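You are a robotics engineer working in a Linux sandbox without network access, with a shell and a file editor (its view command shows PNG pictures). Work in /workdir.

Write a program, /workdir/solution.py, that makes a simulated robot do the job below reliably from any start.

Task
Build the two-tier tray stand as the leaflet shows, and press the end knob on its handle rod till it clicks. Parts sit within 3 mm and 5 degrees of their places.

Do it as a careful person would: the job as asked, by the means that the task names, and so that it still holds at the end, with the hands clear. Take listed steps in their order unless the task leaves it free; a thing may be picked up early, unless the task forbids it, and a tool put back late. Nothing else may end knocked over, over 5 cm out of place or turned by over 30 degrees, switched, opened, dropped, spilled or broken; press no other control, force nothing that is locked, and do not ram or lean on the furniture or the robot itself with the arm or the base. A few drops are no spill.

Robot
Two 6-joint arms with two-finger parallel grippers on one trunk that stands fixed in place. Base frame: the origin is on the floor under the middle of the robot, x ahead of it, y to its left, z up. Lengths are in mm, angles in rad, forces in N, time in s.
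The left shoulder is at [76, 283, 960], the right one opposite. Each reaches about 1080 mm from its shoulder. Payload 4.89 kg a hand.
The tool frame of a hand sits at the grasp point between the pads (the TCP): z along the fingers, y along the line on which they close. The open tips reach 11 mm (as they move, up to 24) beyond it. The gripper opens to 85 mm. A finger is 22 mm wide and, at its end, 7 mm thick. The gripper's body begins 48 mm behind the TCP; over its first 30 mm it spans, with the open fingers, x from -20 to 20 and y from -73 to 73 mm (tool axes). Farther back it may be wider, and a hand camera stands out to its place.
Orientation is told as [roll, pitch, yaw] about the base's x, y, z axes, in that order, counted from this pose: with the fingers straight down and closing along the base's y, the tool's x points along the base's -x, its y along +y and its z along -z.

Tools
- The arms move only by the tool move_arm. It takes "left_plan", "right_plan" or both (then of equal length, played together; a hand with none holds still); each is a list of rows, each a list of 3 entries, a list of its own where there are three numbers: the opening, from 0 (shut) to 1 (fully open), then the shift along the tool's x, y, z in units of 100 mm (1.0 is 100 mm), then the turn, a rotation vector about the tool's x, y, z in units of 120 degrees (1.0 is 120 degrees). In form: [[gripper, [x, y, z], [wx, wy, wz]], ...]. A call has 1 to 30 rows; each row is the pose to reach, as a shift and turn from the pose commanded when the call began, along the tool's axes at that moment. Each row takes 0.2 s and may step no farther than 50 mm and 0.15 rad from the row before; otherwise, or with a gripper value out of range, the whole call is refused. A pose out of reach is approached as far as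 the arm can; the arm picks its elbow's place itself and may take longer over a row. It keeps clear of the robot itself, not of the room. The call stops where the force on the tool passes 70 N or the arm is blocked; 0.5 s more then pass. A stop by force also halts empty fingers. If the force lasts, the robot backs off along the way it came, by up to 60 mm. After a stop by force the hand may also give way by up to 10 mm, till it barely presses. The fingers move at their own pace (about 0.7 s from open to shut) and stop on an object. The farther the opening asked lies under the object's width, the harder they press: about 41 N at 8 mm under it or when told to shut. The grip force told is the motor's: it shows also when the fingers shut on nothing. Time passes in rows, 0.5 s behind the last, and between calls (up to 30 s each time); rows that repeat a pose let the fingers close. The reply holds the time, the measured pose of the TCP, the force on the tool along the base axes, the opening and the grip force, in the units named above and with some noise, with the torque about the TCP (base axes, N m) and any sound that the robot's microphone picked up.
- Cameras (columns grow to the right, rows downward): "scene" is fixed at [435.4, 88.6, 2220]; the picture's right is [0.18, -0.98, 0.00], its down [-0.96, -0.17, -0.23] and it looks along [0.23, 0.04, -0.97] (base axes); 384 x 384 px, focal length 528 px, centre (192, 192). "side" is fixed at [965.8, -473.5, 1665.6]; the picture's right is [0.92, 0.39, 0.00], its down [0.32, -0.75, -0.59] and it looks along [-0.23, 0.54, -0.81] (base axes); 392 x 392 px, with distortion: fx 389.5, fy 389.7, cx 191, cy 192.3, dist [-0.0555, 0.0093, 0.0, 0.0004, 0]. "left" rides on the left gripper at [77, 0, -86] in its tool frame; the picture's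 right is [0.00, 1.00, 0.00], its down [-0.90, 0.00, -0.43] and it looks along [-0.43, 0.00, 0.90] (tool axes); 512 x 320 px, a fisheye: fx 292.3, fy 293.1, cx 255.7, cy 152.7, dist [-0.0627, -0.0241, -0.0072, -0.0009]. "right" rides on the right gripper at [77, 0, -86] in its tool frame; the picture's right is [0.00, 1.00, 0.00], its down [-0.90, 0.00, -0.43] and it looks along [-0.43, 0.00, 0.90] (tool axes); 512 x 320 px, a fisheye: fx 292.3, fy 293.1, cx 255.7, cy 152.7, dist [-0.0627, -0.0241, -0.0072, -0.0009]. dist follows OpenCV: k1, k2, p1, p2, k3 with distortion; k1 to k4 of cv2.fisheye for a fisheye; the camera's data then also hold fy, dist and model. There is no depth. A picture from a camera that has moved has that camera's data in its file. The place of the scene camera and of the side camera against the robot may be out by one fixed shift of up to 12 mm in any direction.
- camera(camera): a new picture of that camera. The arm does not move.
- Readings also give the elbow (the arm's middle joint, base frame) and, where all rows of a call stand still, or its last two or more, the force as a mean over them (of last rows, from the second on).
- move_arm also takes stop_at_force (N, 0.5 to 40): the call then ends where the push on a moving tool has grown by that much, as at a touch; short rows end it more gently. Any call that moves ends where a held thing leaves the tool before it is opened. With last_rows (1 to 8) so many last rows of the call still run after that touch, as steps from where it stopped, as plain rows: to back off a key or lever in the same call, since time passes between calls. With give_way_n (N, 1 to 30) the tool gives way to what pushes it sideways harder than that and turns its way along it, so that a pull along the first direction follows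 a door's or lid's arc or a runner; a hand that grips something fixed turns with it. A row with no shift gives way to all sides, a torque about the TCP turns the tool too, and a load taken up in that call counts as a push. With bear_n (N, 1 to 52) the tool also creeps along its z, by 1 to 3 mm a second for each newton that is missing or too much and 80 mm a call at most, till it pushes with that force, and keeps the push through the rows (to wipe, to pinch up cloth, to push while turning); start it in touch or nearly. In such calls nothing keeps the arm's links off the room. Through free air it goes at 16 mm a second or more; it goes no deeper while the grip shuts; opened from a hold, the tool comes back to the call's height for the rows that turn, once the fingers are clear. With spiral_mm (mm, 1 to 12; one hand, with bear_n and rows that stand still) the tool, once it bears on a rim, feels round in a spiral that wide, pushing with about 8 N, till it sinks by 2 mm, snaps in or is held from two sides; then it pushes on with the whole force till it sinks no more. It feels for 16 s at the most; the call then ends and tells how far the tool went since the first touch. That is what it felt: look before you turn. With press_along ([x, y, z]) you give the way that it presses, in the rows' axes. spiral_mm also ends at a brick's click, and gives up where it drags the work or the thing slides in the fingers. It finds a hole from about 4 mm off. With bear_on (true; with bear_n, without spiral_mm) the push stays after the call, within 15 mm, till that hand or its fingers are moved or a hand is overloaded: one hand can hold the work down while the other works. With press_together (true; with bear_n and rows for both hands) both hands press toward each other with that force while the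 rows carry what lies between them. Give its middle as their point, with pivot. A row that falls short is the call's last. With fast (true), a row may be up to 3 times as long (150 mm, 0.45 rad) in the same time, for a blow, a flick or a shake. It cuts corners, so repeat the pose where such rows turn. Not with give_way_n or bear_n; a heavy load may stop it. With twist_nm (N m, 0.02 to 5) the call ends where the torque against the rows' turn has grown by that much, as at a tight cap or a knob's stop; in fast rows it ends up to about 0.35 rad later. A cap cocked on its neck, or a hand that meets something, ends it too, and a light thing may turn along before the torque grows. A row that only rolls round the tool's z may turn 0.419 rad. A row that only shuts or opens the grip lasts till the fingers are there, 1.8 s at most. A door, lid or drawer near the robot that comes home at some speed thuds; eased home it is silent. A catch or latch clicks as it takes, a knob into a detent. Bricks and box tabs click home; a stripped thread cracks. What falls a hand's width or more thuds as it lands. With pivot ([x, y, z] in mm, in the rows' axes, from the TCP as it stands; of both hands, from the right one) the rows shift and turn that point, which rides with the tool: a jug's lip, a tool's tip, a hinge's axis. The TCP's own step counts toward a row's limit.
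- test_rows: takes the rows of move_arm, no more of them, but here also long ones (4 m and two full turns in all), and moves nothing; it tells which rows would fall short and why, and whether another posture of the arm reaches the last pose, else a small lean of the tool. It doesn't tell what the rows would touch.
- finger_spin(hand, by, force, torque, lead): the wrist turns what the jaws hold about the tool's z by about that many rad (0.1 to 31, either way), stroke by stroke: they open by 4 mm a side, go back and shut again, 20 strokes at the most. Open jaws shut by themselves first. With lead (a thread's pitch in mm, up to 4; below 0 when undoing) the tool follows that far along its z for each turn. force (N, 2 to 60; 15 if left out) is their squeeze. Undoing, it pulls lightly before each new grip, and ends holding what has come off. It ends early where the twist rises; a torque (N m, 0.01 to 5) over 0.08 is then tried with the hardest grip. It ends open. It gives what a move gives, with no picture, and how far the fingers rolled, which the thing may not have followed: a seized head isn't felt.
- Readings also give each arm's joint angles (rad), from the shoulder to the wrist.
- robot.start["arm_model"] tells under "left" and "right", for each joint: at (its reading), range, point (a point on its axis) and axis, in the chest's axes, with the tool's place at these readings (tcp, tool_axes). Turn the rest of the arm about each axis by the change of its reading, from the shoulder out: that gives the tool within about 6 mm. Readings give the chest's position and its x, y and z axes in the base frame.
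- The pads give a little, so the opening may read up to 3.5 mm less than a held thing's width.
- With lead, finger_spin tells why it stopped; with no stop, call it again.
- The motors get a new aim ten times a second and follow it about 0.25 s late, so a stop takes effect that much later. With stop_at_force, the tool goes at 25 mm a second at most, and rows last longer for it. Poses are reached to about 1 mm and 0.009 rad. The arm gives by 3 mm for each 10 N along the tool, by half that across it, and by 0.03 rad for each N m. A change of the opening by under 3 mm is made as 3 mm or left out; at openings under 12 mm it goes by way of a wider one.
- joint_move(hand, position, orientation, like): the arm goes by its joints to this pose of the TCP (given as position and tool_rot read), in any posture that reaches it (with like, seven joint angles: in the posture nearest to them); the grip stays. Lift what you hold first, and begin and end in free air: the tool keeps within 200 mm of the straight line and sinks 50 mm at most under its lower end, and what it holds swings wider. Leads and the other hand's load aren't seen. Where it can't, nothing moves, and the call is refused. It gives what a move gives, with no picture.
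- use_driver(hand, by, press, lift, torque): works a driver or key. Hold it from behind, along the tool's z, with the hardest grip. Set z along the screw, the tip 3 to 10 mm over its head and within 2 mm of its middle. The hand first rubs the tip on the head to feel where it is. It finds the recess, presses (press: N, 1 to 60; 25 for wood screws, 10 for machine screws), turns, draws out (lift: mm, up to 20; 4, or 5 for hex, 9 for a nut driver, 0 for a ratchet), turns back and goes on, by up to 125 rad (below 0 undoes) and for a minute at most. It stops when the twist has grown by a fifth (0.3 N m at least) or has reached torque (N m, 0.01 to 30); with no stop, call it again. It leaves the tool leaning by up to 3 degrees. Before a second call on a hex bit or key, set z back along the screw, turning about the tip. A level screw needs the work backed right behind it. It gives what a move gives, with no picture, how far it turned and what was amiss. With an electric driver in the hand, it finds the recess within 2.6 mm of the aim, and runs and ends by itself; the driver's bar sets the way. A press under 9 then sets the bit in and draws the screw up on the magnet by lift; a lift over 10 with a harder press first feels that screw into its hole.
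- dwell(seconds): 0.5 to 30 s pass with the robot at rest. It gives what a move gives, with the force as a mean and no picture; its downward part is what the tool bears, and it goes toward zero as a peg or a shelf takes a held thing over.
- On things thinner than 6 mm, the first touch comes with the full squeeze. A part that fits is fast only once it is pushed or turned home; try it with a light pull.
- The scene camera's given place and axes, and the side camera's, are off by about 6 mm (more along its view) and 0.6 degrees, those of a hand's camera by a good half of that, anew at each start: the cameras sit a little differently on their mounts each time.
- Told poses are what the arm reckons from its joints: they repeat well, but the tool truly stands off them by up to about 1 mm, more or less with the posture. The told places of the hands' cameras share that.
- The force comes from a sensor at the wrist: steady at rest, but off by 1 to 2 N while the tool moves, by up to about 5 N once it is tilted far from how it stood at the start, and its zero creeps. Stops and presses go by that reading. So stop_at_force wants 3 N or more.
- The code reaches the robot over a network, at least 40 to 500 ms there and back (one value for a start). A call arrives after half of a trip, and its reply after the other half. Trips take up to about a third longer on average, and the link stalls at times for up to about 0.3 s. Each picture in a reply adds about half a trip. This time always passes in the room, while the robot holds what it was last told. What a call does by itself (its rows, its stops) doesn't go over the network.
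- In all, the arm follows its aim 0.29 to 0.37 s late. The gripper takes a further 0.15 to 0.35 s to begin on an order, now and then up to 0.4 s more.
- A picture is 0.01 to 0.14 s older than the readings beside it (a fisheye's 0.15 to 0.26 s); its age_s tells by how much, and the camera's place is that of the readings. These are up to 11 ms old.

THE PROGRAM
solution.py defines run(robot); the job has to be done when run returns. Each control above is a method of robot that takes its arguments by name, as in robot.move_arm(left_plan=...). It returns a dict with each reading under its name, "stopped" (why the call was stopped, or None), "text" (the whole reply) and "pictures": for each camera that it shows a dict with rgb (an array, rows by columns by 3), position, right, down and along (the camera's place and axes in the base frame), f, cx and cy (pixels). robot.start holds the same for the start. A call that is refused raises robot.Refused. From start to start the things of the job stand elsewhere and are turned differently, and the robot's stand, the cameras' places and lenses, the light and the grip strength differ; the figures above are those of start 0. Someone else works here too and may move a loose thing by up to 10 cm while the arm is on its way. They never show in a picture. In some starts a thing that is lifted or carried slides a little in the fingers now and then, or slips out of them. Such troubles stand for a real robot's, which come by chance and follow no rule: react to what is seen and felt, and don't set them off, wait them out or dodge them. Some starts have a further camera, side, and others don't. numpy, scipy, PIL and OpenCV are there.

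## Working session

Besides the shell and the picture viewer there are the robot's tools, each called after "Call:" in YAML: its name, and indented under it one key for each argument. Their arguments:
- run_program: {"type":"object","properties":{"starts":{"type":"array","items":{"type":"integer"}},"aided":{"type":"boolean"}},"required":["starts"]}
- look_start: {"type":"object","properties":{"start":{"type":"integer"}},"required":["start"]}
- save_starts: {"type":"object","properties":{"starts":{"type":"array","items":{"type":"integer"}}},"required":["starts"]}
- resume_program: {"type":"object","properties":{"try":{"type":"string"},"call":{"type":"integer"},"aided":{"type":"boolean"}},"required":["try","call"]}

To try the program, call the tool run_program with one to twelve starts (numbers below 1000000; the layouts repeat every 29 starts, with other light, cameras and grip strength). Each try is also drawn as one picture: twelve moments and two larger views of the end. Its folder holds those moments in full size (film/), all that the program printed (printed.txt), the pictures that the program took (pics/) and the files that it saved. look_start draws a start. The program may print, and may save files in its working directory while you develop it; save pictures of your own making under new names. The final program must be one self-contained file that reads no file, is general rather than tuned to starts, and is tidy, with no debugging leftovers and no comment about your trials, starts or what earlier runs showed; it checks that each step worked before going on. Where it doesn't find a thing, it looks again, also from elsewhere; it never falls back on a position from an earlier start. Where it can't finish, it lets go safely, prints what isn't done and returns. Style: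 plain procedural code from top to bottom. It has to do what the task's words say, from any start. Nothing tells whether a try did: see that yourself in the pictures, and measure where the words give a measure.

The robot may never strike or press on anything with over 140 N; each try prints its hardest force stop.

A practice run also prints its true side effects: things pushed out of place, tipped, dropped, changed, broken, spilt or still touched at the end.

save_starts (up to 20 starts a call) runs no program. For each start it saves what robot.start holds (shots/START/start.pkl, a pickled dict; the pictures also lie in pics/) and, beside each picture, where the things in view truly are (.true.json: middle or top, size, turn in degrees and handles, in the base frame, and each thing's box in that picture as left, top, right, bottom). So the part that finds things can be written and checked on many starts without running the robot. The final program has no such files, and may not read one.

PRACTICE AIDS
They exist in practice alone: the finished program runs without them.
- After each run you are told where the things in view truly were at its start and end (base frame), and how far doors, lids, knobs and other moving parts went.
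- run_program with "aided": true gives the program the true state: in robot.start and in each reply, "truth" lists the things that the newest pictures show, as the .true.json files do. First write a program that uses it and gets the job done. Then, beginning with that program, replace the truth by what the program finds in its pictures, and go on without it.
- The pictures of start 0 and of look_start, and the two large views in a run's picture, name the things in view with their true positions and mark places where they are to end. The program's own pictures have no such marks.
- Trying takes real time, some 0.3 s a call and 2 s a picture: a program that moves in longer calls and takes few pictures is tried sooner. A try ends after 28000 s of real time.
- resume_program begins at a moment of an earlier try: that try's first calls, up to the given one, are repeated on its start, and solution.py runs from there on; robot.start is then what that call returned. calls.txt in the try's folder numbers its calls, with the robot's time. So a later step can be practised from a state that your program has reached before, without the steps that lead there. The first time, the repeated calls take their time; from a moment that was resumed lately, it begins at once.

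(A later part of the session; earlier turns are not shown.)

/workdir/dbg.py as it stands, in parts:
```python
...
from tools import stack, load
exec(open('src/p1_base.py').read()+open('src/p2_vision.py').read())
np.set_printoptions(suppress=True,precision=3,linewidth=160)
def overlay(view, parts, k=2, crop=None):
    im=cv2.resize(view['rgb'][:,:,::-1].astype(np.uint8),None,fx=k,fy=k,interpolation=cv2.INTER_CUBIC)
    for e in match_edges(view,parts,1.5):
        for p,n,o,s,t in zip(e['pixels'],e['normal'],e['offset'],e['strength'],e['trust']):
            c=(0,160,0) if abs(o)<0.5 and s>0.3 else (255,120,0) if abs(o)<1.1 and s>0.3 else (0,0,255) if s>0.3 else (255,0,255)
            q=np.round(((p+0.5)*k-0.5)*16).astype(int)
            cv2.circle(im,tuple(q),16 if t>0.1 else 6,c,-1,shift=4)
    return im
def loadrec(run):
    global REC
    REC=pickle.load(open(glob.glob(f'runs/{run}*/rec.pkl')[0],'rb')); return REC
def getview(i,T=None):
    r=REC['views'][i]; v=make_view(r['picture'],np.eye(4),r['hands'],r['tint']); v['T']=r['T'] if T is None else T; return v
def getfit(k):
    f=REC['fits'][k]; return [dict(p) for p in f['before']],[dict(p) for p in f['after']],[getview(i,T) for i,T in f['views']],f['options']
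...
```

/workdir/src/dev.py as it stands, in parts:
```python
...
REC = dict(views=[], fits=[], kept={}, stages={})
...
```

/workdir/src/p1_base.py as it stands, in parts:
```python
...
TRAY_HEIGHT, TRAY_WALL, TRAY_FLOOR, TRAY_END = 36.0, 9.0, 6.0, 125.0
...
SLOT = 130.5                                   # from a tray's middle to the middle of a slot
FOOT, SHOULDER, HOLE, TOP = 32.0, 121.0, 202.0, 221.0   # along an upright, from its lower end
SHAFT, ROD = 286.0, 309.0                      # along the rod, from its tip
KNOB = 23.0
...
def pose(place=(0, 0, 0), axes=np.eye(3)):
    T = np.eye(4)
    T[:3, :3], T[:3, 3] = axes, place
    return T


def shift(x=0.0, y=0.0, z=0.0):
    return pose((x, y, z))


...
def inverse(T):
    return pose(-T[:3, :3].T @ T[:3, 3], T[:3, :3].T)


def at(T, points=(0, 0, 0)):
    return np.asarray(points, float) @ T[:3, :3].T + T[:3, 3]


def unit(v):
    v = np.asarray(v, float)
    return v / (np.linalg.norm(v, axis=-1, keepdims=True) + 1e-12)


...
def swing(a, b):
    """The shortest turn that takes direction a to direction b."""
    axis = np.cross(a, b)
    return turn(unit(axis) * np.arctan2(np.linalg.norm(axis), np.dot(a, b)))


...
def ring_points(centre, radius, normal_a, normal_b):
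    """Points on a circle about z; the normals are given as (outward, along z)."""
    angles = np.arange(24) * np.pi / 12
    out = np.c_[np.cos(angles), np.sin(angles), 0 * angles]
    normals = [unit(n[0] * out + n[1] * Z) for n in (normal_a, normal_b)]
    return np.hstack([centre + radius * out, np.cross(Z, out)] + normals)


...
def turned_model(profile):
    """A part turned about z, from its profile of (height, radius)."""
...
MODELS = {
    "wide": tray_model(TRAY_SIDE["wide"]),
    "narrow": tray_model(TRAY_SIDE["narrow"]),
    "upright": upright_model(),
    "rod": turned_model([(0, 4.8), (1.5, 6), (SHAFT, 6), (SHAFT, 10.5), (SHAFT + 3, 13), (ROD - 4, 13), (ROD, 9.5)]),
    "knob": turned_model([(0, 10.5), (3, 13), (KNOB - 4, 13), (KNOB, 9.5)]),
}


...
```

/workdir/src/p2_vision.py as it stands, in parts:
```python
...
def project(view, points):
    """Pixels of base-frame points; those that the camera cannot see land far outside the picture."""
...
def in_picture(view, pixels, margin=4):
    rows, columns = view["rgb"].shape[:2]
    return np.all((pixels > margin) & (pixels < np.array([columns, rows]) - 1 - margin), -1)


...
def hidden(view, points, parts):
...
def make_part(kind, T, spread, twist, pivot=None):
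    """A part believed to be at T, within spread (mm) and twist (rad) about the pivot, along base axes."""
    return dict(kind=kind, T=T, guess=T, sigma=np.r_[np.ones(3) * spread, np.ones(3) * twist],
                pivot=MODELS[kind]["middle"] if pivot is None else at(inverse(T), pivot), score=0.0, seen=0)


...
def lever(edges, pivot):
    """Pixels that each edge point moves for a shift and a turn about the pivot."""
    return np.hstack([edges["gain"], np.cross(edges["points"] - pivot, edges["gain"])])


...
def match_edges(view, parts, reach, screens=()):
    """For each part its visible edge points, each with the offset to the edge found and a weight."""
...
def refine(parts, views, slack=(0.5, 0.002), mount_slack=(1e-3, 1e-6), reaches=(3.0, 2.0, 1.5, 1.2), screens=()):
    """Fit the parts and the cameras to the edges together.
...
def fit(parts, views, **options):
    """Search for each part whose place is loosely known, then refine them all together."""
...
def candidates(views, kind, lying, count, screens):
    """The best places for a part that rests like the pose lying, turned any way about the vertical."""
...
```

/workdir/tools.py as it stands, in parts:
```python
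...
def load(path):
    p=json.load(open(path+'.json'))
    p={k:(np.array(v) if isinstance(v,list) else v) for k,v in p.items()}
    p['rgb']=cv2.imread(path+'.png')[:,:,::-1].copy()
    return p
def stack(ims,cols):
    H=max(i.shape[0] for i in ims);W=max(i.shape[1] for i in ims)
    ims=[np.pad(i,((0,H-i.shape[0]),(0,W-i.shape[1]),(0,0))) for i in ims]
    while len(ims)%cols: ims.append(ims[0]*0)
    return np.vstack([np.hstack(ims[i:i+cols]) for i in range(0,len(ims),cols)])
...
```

View /workdir/runs/007_start0/film.png

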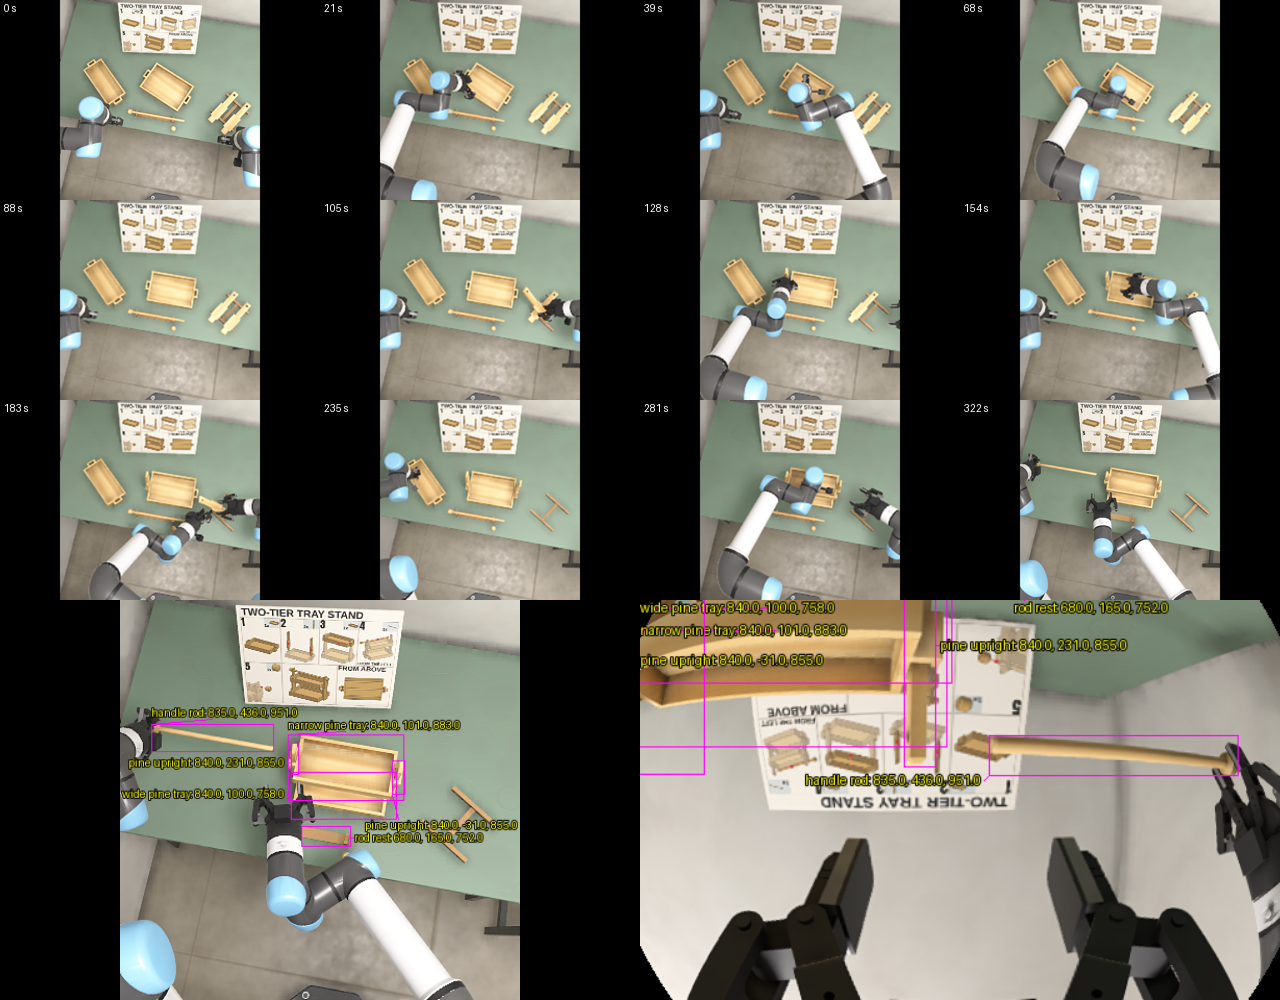

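```bash
cd /workdir && cat > t_model.py <<'EOF'
exec(open('dbg.py').read())
import collections
def residuals(run, ks):
    loadrec(run); out=collections.defaultdict(list)
    for k in ks:
        b,a,vs,o=getfit(k)
        for v in vs:
            for p in a:
                if p['score']<0.7: continue
                q=make_part(p['kind'],p['T'],2,0.01)
                others=[x for x in a if x is not p]+list(o.get('screens',[]))
                refine([q],[v],slack=(1e-3,1e-6),screens=others,reaches=(2.5,2,1.5,1.2))
                if q['score']<0.8 or q['seen']<100: continue
                e=match_edges(v,[q],1.5,others)[0]
                g=e['gain']@q['T'][:3,:3]; P=at(inverse(q['T']),e['points'])
                out[p['kind']].append((P,g,e['offset'],e['trust'],e['line'],e['outline'],lever(e,at(q['T']))))
    return out
if __name__=='__main__':
    R=residuals('007',[4,5,6,7,12,13,14,15,16,17,19,24,25,28,30,31,32,37,38,41,43,44,45,49,50,53,54,55,59,60])
    pickle.dump(dict(R),open('v/res.pkl','wb'))
    for k,v in R.items(): print(k,len(v))
EOF
python3 t_model.py
cat > t_model2.py <<'EOF'
exec(open('dbg.py').read())
R=pickle.load(open('v/res.pkl','rb'))
def solve(kind,params):
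    rows=[];errs=[];ws=[];n=len(R[kind]);m=len(params)+1
    for i,(P,g,off,tr,line,outl,L) in enumerate(R[kind]):
        A=np.zeros((len(P),m+6*n))
        for j,(name,ax,val) in enumerate(params):
            sel=np.abs(np.abs(P[:,ax])-val)<0.05
            A[:,j]=sel*g[:,ax]*(np.sign(P[:,ax]) if ax<2 else 1)
        A[:,m-1]=outl
        A[:,m+6*i:m+6*i+6]=L
        rows.append(A);errs.append(off);ws.append(tr)
    A,e,w0=map(np.concatenate,(rows,errs,ws))
    prior=np.r_[[1/1.0**2]*m,np.tile([1/1.5**2]*3+[1/0.01**2]*3,n)]
    x=np.zeros(A.shape[1])
    for s in (2,1,0.7,0.5,0.5):
        w=w0/(1+((e-A@x)/s)**2)**2
        H=A.T@(A*w[:,None])+np.diag(prior); x=np.linalg.solve(H,A.T@(w*e))
    sd=np.sqrt(np.diag(np.linalg.inv(H)))
    print(kind,'rms before',np.sqrt((w*e**2).sum()/w.sum()),'after',np.sqrt((w*(e-A@x)**2).sum()/w.sum()))
    for j,p in enumerate(params+[('outline px',0,0)]): print('  ',p[0],p[2],'%+.2f  sd %.2f'%(x[j],sd[j]))
for kind,s in (('wide',85),('narrow',60)):
    solve(kind,[('side',0,s),('inner',0,s-9),('sock',0,25),('slotx',0,15.5),('end',1,125),('inend',1,116),('sockend',1,143.5),('slotout',1,136),('top',2,36),('floor',2,6)])
solve('upright',[('tongue',0,15),('body',0,23),('thick',1,5),('foot',2,32),('shoulder',2,121),('top',2,221)])
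EOF
python3 t_model2.py
```

```text
wide 22
upright 17
narrow 6
rod 2
wide rms before 0.19596348661965668 after 0.15179122329229347
   side 85 +0.09  sd 0.13
   inner 76 +0.34  sd 0.12
   sock 25 -0.06  sd 0.14
   slotx 15.5 -0.24  sd 0.16
   end 125 +0.37  sd 0.18
   inend 116 +0.39  sd 0.17
   sockend 143.5 +0.40  sd 0.21
   slotout 136 +0.54  sd 0.22
   top 36 -1.30  sd 0.24
   floor 6 +0.00  sd 1.00
   outline px 0 +0.18  sd 0.10
narrow rms before 0.18947161038757848 after 0.1561058798794797
   side 60 +0.00  sd 0.28
   inner 51 +0.13  sd 0.25
   sock 25 +0.25  sd 0.41
   slotx 15.5 -0.00  sd 0.63
   end 125 +0.13  sd 0.44
   inend 116 -0.07  sd 0.56
   sockend 143.5 -0.16  sd 0.49
   slotout 136 -0.11  sd 0.63
   top 36 -0.03  sd 0.30
   floor 6 +0.00  sd 1.00
   outline px 0 -0.05  sd 0.21
upright rms before 0.20824152194641427 after 0.1724899718557011
   tongue 15 +0.11  sd 0.13
   body 23 -0.03  sd 0.13
   thick 5 -0.08  sd 0.12
   foot 32 -0.19  sd 0.31
   shoulder 121 -0.26  sd 0.34
   top 221 -0.32  sd 0.51
   outline px 0 +0.08  sd 0.16
```

```bash
cd /workdir && head -8 runs/007_start0/calls.txt | cut -c1-200; tail -5 runs/007_start0/calls.txt | cut -c1-200; cat shots/0/pics/000_scene.true.json | head -c 1500; echo; cat > t_rod.py <<'EOF'
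exec(open('dbg.py').read())
loadrec('007')
ims=[]
for k in (59,60,62):
    b,a,vs,o=getfit(k)
    v=vs[0]
    ims.append(cv2.resize(v['rgb'][:,:,::-1].astype(np.uint8),None,fx=1.5,fy=1.5,interpolation=cv2.INTER_CUBIC))
    ims.append(cv2.resize(overlay(v,a,3),None,fx=0.5,fy=0.5,interpolation=cv2.INTER_AREA))
cv2.imwrite('v/a.png',stack(ims,2))
EOF
python3 t_rod.py
```

```text
1 1.7 s move_arm
2 3.9 s move_arm
3 6.2 s move_arm
4 6.2 s camera
5 8.7 s move_arm
6 8.7 s camera
7 13.8 s move_arm
8 13.8 s camera
191 312.0 s move_arm
192 313.5 s move_arm
193 317.7 s move_arm
194 322.4 s move_arm
195 322.4 s camera
{"time_s": 0.0, "things": [{"name": "wide pine tray", "centre": [851.0, 130.0, 758.0], "size": [287.0, 170.0, 36.0], "yaw": 66.0, "tilt": 0, "foot_top_z": [740.0, 776.0], "box": [152, 120, 258, 216]}, {"name": "narrow pine tray", "centre": [819.0, 474.0, 758.0], "size": [287.0, 120.0, 36.0], "yaw": 46.0, "tilt": 0, "foot_top_z": [740.0, 776.0], "box": [44, 112, 128, 203]}, {"name": "pine upright", "centre": [795.0, -192.0, 761.0], "size": [10.0, 46.0, 221.0], "yaw": 146.0, "tilt": 90, "foot_top_z": [756.0, 766.0], "box": [284, 175, 342, 237]}, {"name": "pine upright", "centre": [745.0, -267.0, 761.0], "size": [10.0, 46.0, 221.0], "yaw": 146.0, "tilt": 90, "foot_top_z": [756.0, 766.0], "box": [308, 196, 367, 259]}, {"name": "handle rod", "centre": [681.0, 159.0, 764.0], "size": [26.0, 26.0, 309.0], "yaw": -180.0, "tilt": 90, "foot_top_z": [750.0, 778.0], "box": [130, 209, 239, 234]}, {"name": "end knob", "centre": [631.0, 56.0, 751.0], "size": [26.0, 26.0, 23.0], "yaw": 78.0, "tilt": 0, "foot_top_z": [740.0, 763.0], "box": [213, 242, 222, 252]}, {"name": "batten rest", "centre": [776.0, -233.0, 748.0], "size": [160.0, 142.0, 16.0], "yaw": -124.0, "tilt": 0, "foot_top_z":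 [740.0, 756.0], "box": [288, 179, 364, 253]}, {"name": "rod rest", "centre": [680.0, 165.0, 752.0], "size": [220.0, 30.0, 24.0], "yaw": -90.0, "tilt": 0, "foot_top_z": [740.0, 764.0], "box": [144, 211, 221, 236]}]}
```

View /workdir/v/a.png

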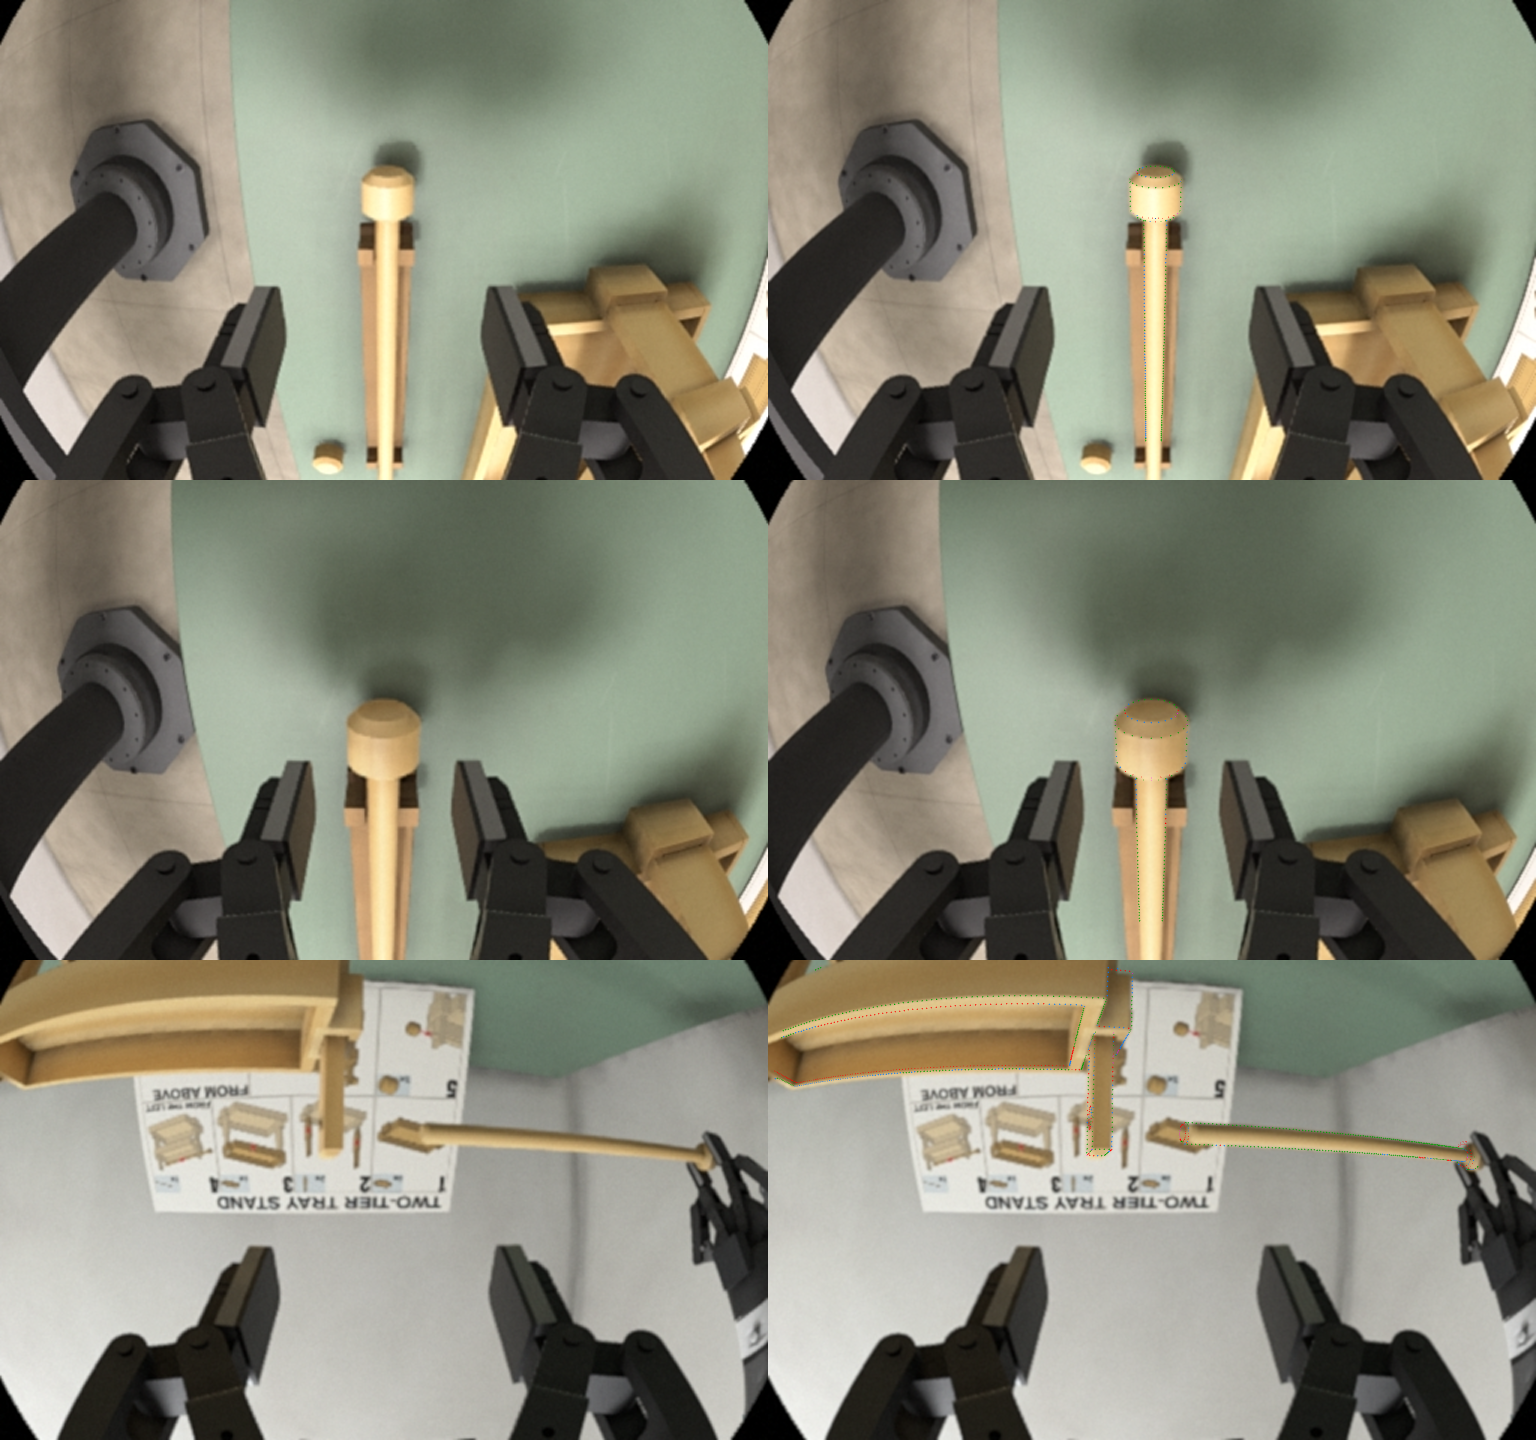

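```bash
cd /workdir && cat > t_rod.py <<'EOF'
exec(open('dbg.py').read())
loadrec('007')
ims=[]
def crop(v,parts,c,half=32,k=6):
    im=cv2.resize(v['rgb'][:,:,::-1].astype(np.uint8),None,fx=k,fy=k,interpolation=cv2.INTER_CUBIC)
    ov=overlay(v,parts,k)
    p=project(v,c); x,y=(p*k).astype(int); h=half*k
    f=lambda a: cv2.copyMakeBorder(a,h,h,h,h,cv2.BORDER_CONSTANT)[y:y+2*h,x:x+2*h]
    return [f(im),f(ov)]
b,a,vs,o=getfit(60); ims+=crop(vs[0],a,at(a[0]['T'],(0,0,297)))
b,a,vs,o=getfit(59); ims+=crop(vs[0],a,at(a[0]['T'],(0,0,297)))
b,a,vs,o=getfit(63); ims+=crop(vs[0],a,at(a[-1]['T'],(0,0,0)))
ims+=crop(vs[0],a,at(a[-1]['T'],(0,0,297)))
# knob views
K=shift(631,56,740)
n=0
for i,r in enumerate(REC['views']):
    v=getview(i); p=project(v,at(K,(0,0,11))); d=np.linalg.norm(at(v['T'])-at(K))
    if in_picture(v,p,15) and d<330 and not hidden(v,at(K,[(0,0,11)]),[])[0]:
        print(i,d,p)
        if n<4: 
            q=make_part('knob',K,(2,2,0.3),0.002); fit([q],[v]); ims+=crop(v,[q],at(K,(0,0,11)),24,8); n+=1
cv2.imwrite('v/a.png',stack(ims,4))
EOF
python3 t_rod.py
```

```text
(no output)
```

View /workdir/v/a.png

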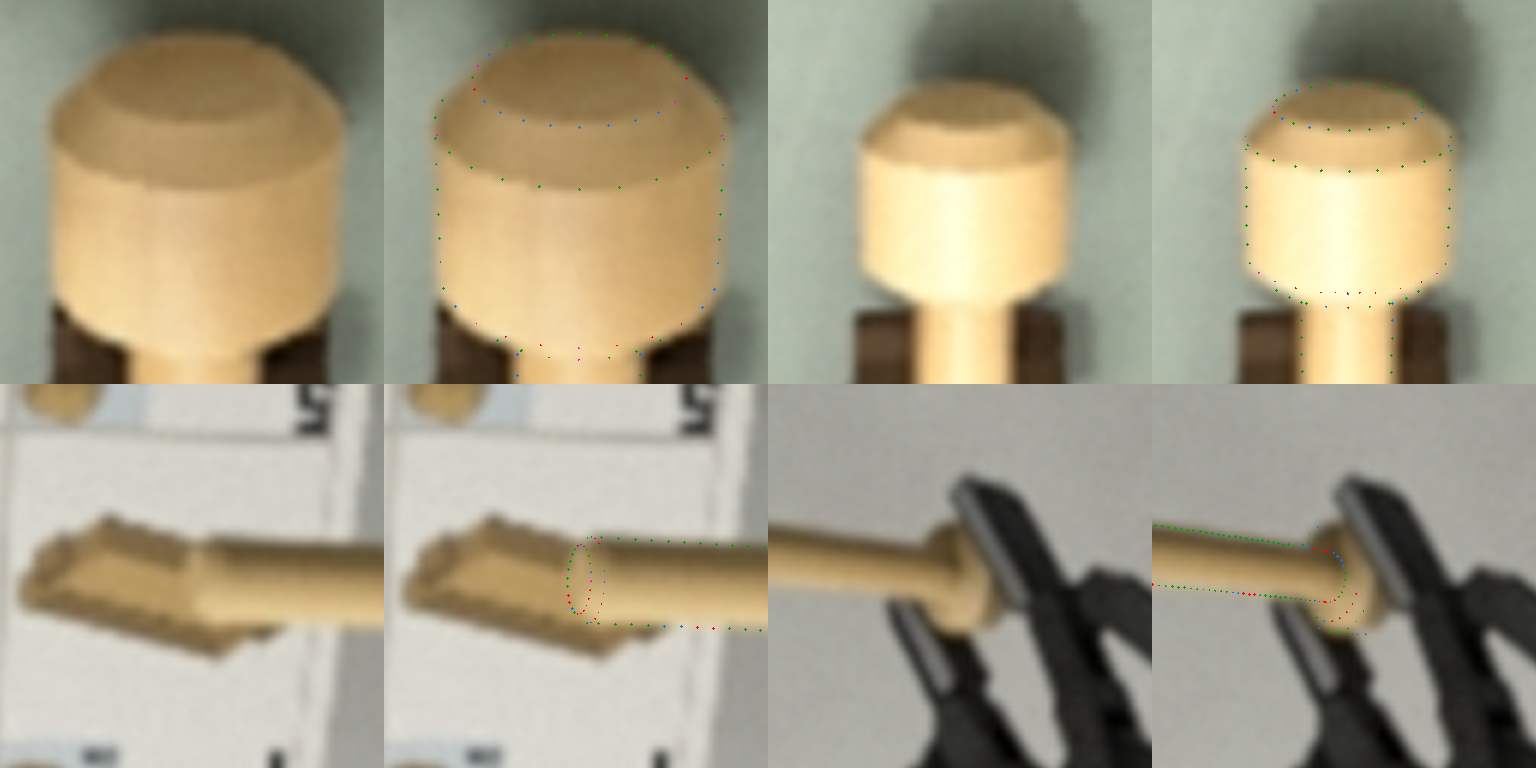

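```bash
cd /workdir && cat > t_rod.py <<'EOF'
exec(open('dbg.py').read())
from scipy.optimize import minimize
loadrec('007')
b,a,vs,o=getfit(61)
def prof(x):
    rs,rh,rt,ch,hl=x
    return turned_model([(0, 4.8), (1.5, rs), (ROD-hl, rs), (ROD-hl, rh), (ROD - ch, rh), (ROD, rt)])
T0=a[0]['T'].copy(); d=unit(T0[:3,2]*(1,1,0)); T0=pose((681.5,158,762.7))@swing(Z,d)@shift(z=-154.5)
def run(x,show=False,zs=0.1):
    MODELS['rod']=prof(x)
    q=make_part('rod',T0,(2,2,zs),(0.001,0.001,0.01)); refine([q],vs,slack=(0.2,0.001),reaches=(3,2,1.5,1.5))
    E=[match_edges(v,[q],1.5)[0] for v in vs]
    if show:
        print(x,at(q['T'],(0,0,154.5)),q['score'])
        for e in E:
            for l in np.unique(e['line']):
                s=e['line']==l; print('   line',l,s.sum(),'off %.2f'%np.average(e['offset'][s],weights=e['trust'][s]+1e-6),'sd %.2f'%np.std(e['offset'][s]),'str %.2f'%e['strength'][s].mean())
    return sum((e['weight']*np.minimum(e['offset']**2,2)).sum() for e in E)/sum(e['weight'].sum() for e in E)
x=np.array([6,13,9,4,23.]); print(run(x,True))
for it in range(3):
    for j in range(5):
        c=[(run(x+np.eye(5)[j]*s),s) for s in (-0.8,-0.4,-0.2,0,0.2,0.4,0.8)]
        x=x+np.eye(5)[j]*min(c)[1]
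print(run(x,True)); run(x,True,3)
EOF
python3 t_rod.py
```

```text
[ 6. 13.  9.  4. 23.] [680.907 157.052 762.687] 0.8938485649094069
   line 3 11 off -2.18 sd 1.22 str 0.68
   line 4 15 off -0.17 sd 0.18 str 0.60
   line 5 24 off 0.24 sd 0.31 str 0.62
   line 6 73 off -0.52 sd 0.23 str 0.68
   line 7 73 off -0.24 sd 0.28 str 0.78
   line 8 7 off -0.33 sd 0.20 str 0.62
   line 9 7 off -0.57 sd 0.40 str 0.58
   line 3 11 off -0.81 sd 2.25 str 0.61
   line 4 15 off 0.07 sd 0.32 str 0.55
   line 5 24 off -0.01 sd 0.45 str 0.59
   line 6 36 off -0.22 sd 0.32 str 0.66
   line 7 36 off -0.21 sd 0.35 str 0.78
   line 8 7 off -0.14 sd 0.28 str 0.60
   line 9 7 off -0.03 sd 0.22 str 0.54
0.316290630046073
[ 5.8 13.   9.   4.  23.8] [681.086 157.085 762.695] 0.8925466763834334
   line 3 11 off -2.65 sd 1.79 str 0.55
   line 4 15 off -0.17 sd 0.16 str 0.60
   line 5 24 off 0.21 sd 0.30 str 0.62
   line 6 73 off -0.17 sd 0.22 str 0.68
   line 7 73 off -0.15 sd 0.26 str 0.78
   line 8 7 off -0.38 sd 0.70 str 0.62
   line 9 7 off -0.63 sd 0.69 str 0.58
   line 3 11 off -0.00 sd 2.02 str 0.54
   line 4 15 off 0.09 sd 0.34 str 0.55
   line 5 24 off -0.05 sd 0.45 str 0.59
   line 6 35 off 0.20 sd 0.31 str 0.66
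   line 7 35 off -0.05 sd 0.34 str 0.78
   line 8 7 off -0.16 sd 0.47 str 0.61
   line 9 7 off -0.10 sd 0.40 str 0.55
0.20976706776163426
[ 5.8 13.   9.   4.  23.8] [681.095 156.91  762.257] 0.905048972424174
   line 3 11 off -2.68 sd 1.79 str 0.54
   line 4 15 off -0.16 sd 0.18 str 0.60
   line 5 24 off 0.26 sd 0.30 str 0.62
   line 6 73 off -0.15 sd 0.22 str 0.68
   line 7 73 off -0.14 sd 0.26 str 0.78
   line 8 7 off -0.33 sd 0.68 str 0.62
   line 9 7 off -0.60 sd 0.69 str 0.58
   line 3 11 off -0.65 sd 2.22 str 0.58
   line 4 15 off 0.18 sd 0.37 str 0.55
   line 5 24 off -0.09 sd 0.44 str 0.58
   line 6 36 off 0.24 sd 0.31 str 0.66
   line 7 36 off -0.03 sd 0.34 str 0.78
   line 8 7 off -0.07 sd 0.45 str 0.61
   line 9 7 off -0.03 sd 0.38 str 0.55
```

```bash
cd /workdir && cp -r src src_007 && python3 - <<'EOF'
import re
p='src/p1_base.py'; s=open(p).read()
s=s.replace('SHAFT, ROD = 286.0, 309.0 ','SHAFT, ROD = 285.0, 309.0 ')
s=s.replace('''    "rod": turned_model([(0, 4.8), (1.5, 6), (SHAFT, 6), (SHAFT, 10.5), (SHAFT + 3, 13), (ROD - 4, 13), (ROD, 9.5)]),
    "knob": turned_model([(0, 10.5), (3, 13), (KNOB - 4, 13), (KNOB, 9.5)]),
}
''','''    "rod": turned_model([(0, 4.7), (1.5, 5.85), (SHAFT, 5.85), (SHAFT, 13), (ROD - 4, 13), (ROD, 9)]),
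    "knob": turned_model([(0, 13), (KNOB - 4, 13), (KNOB, 9)]),
}
MODELS["knob"]["edges"].append(ring_points(0 * Z, 6.2, (0, -1), (0, -1)))

SEATS = {
    "wide": np.eye(4),
    "left upright": shift(0, SLOT, TRAY_HEIGHT - FOOT),
    "right upright": shift(0, -SLOT, TRAY_HEIGHT - FOOT),
    "narrow": shift(z=TRAY_HEIGHT - FOOT + SHOULDER),
    "rod": shift(0, SLOT + 5 - SHAFT, TRAY_HEIGHT - FOOT + HOLE) @ swing(Z, Y),
    "knob": shift(0, -SLOT - 6, TRAY_HEIGHT - FOOT + HOLE) @ swing(Z, -Y),
}


def kind_of(name):
    return name.split()[-1]


def stand_model(names):
    """The trays and uprights among these parts as one body, each at its seat."""
    edges, boxes = [], []
    for name in names:
        model, place = MODELS[kind_of(name)], at(SEATS[name])
        if not model["barrels"]:
            edges += [e + np.r_[place, np.zeros(9)] for e in model["edges"]]
            boxes += [np.array(box) + place for box in model["boxes"]]
    return dict(edges=edges, boxes=boxes, barrels=[], middle=MODELS["wide"]["middle"])
''')
open(p,'w').write(s)
EOF
cat > t_knob.py <<'EOF'
exec(open('dbg.py').read())
for run,st in (('007',0),('006_start4',4),('006_start10',10)):
    loadrec(run)
    tr=[t for t in json.load(open(f'shots/{st}/pics/000_scene.true.json'))['things'] if 'knob' in t['name']]
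    print(run,tr[0]['centre'] if tr else None)
    ks=[k for k,f in enumerate(REC['fits']) if len(f['views'])==4 and f['before'][0]['kind']=='upright']
    if not ks: print('no'); continue
    b,a,vs,o=getfit(ks[0])
    for m,T in candidates(vs,'knob',shift(z=739.5),8,[]):
        p=make_part('knob',T,(5,5,1),(0.004,0.004,0.03)); fit([p],vs,slack=(1.0,0.003))
        print('  ',at(p['T']),'match %.2f score %.2f seen %.1f'%(m,p['score'],p['seen']))
EOF
python3 t_knob.py
```

```text
007 [631.0, 56.0, 751.0]
   [1152.996  212.821  739.541] match 0.54 score 0.07 seen 19.6
   [1084.856  214.339  739.278] match 0.50 score 0.33 seen 35.1
   [678.922 292.801 739.298] match 0.46 score 0.44 seen 60.4
   [1168.048  255.19   739.777] match 0.45 score 0.21 seen 19.0
   [1199.816  468.989  739.491] match 0.40 score 0.09 seen 9.4
   [ 661.124 -217.856  739.429] match 0.40 score 0.20 seen 38.3Traceback (most recent call last):
  File "/workdir/t_knob.py", line 3, in <module>
    loadrec(run)
    ~~~~~~~^^^^^
  File "<string>", line 15, in loadrec
IndexError: list index out of range
```

```bash
cd /workdir && ls runs/006_start4 && cat > t_knob.py <<'EOF'
exec(open('dbg.py').read())
loadrec('007')
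ks=[k for k,f in enumerate(REC['fits']) if len(f['views'])==4 and f['before'][0]['kind']=='upright']
b,a,vs,o=getfit(ks[0])
ims=[]
for v in vs:
    im=v['rgb'][:,:,::-1].astype(np.uint8).copy()
    p=project(v,np.array([631,56,751.])); print(p,hidden(v,np.array([[631,56,751.]]),[]))
    cv2.circle(im,tuple(p.astype(int)),16,(0,0,255),1); ims.append(im)
    ims.append(cv2.cvtColor((v['pale']*255).astype(np.uint8),cv2.COLOR_GRAY2BGR))
cv2.imwrite('v/a.png',stack(ims,2))
EOF
python3 t_knob.py
```

```text
calls.txt
film
film.png
pics
printed.txt
solution.py
[31.691 23.086] [False]
[149.211 -17.214] [False]
[470.682  19.127] [False]
[341.886 -14.208] [False]
```

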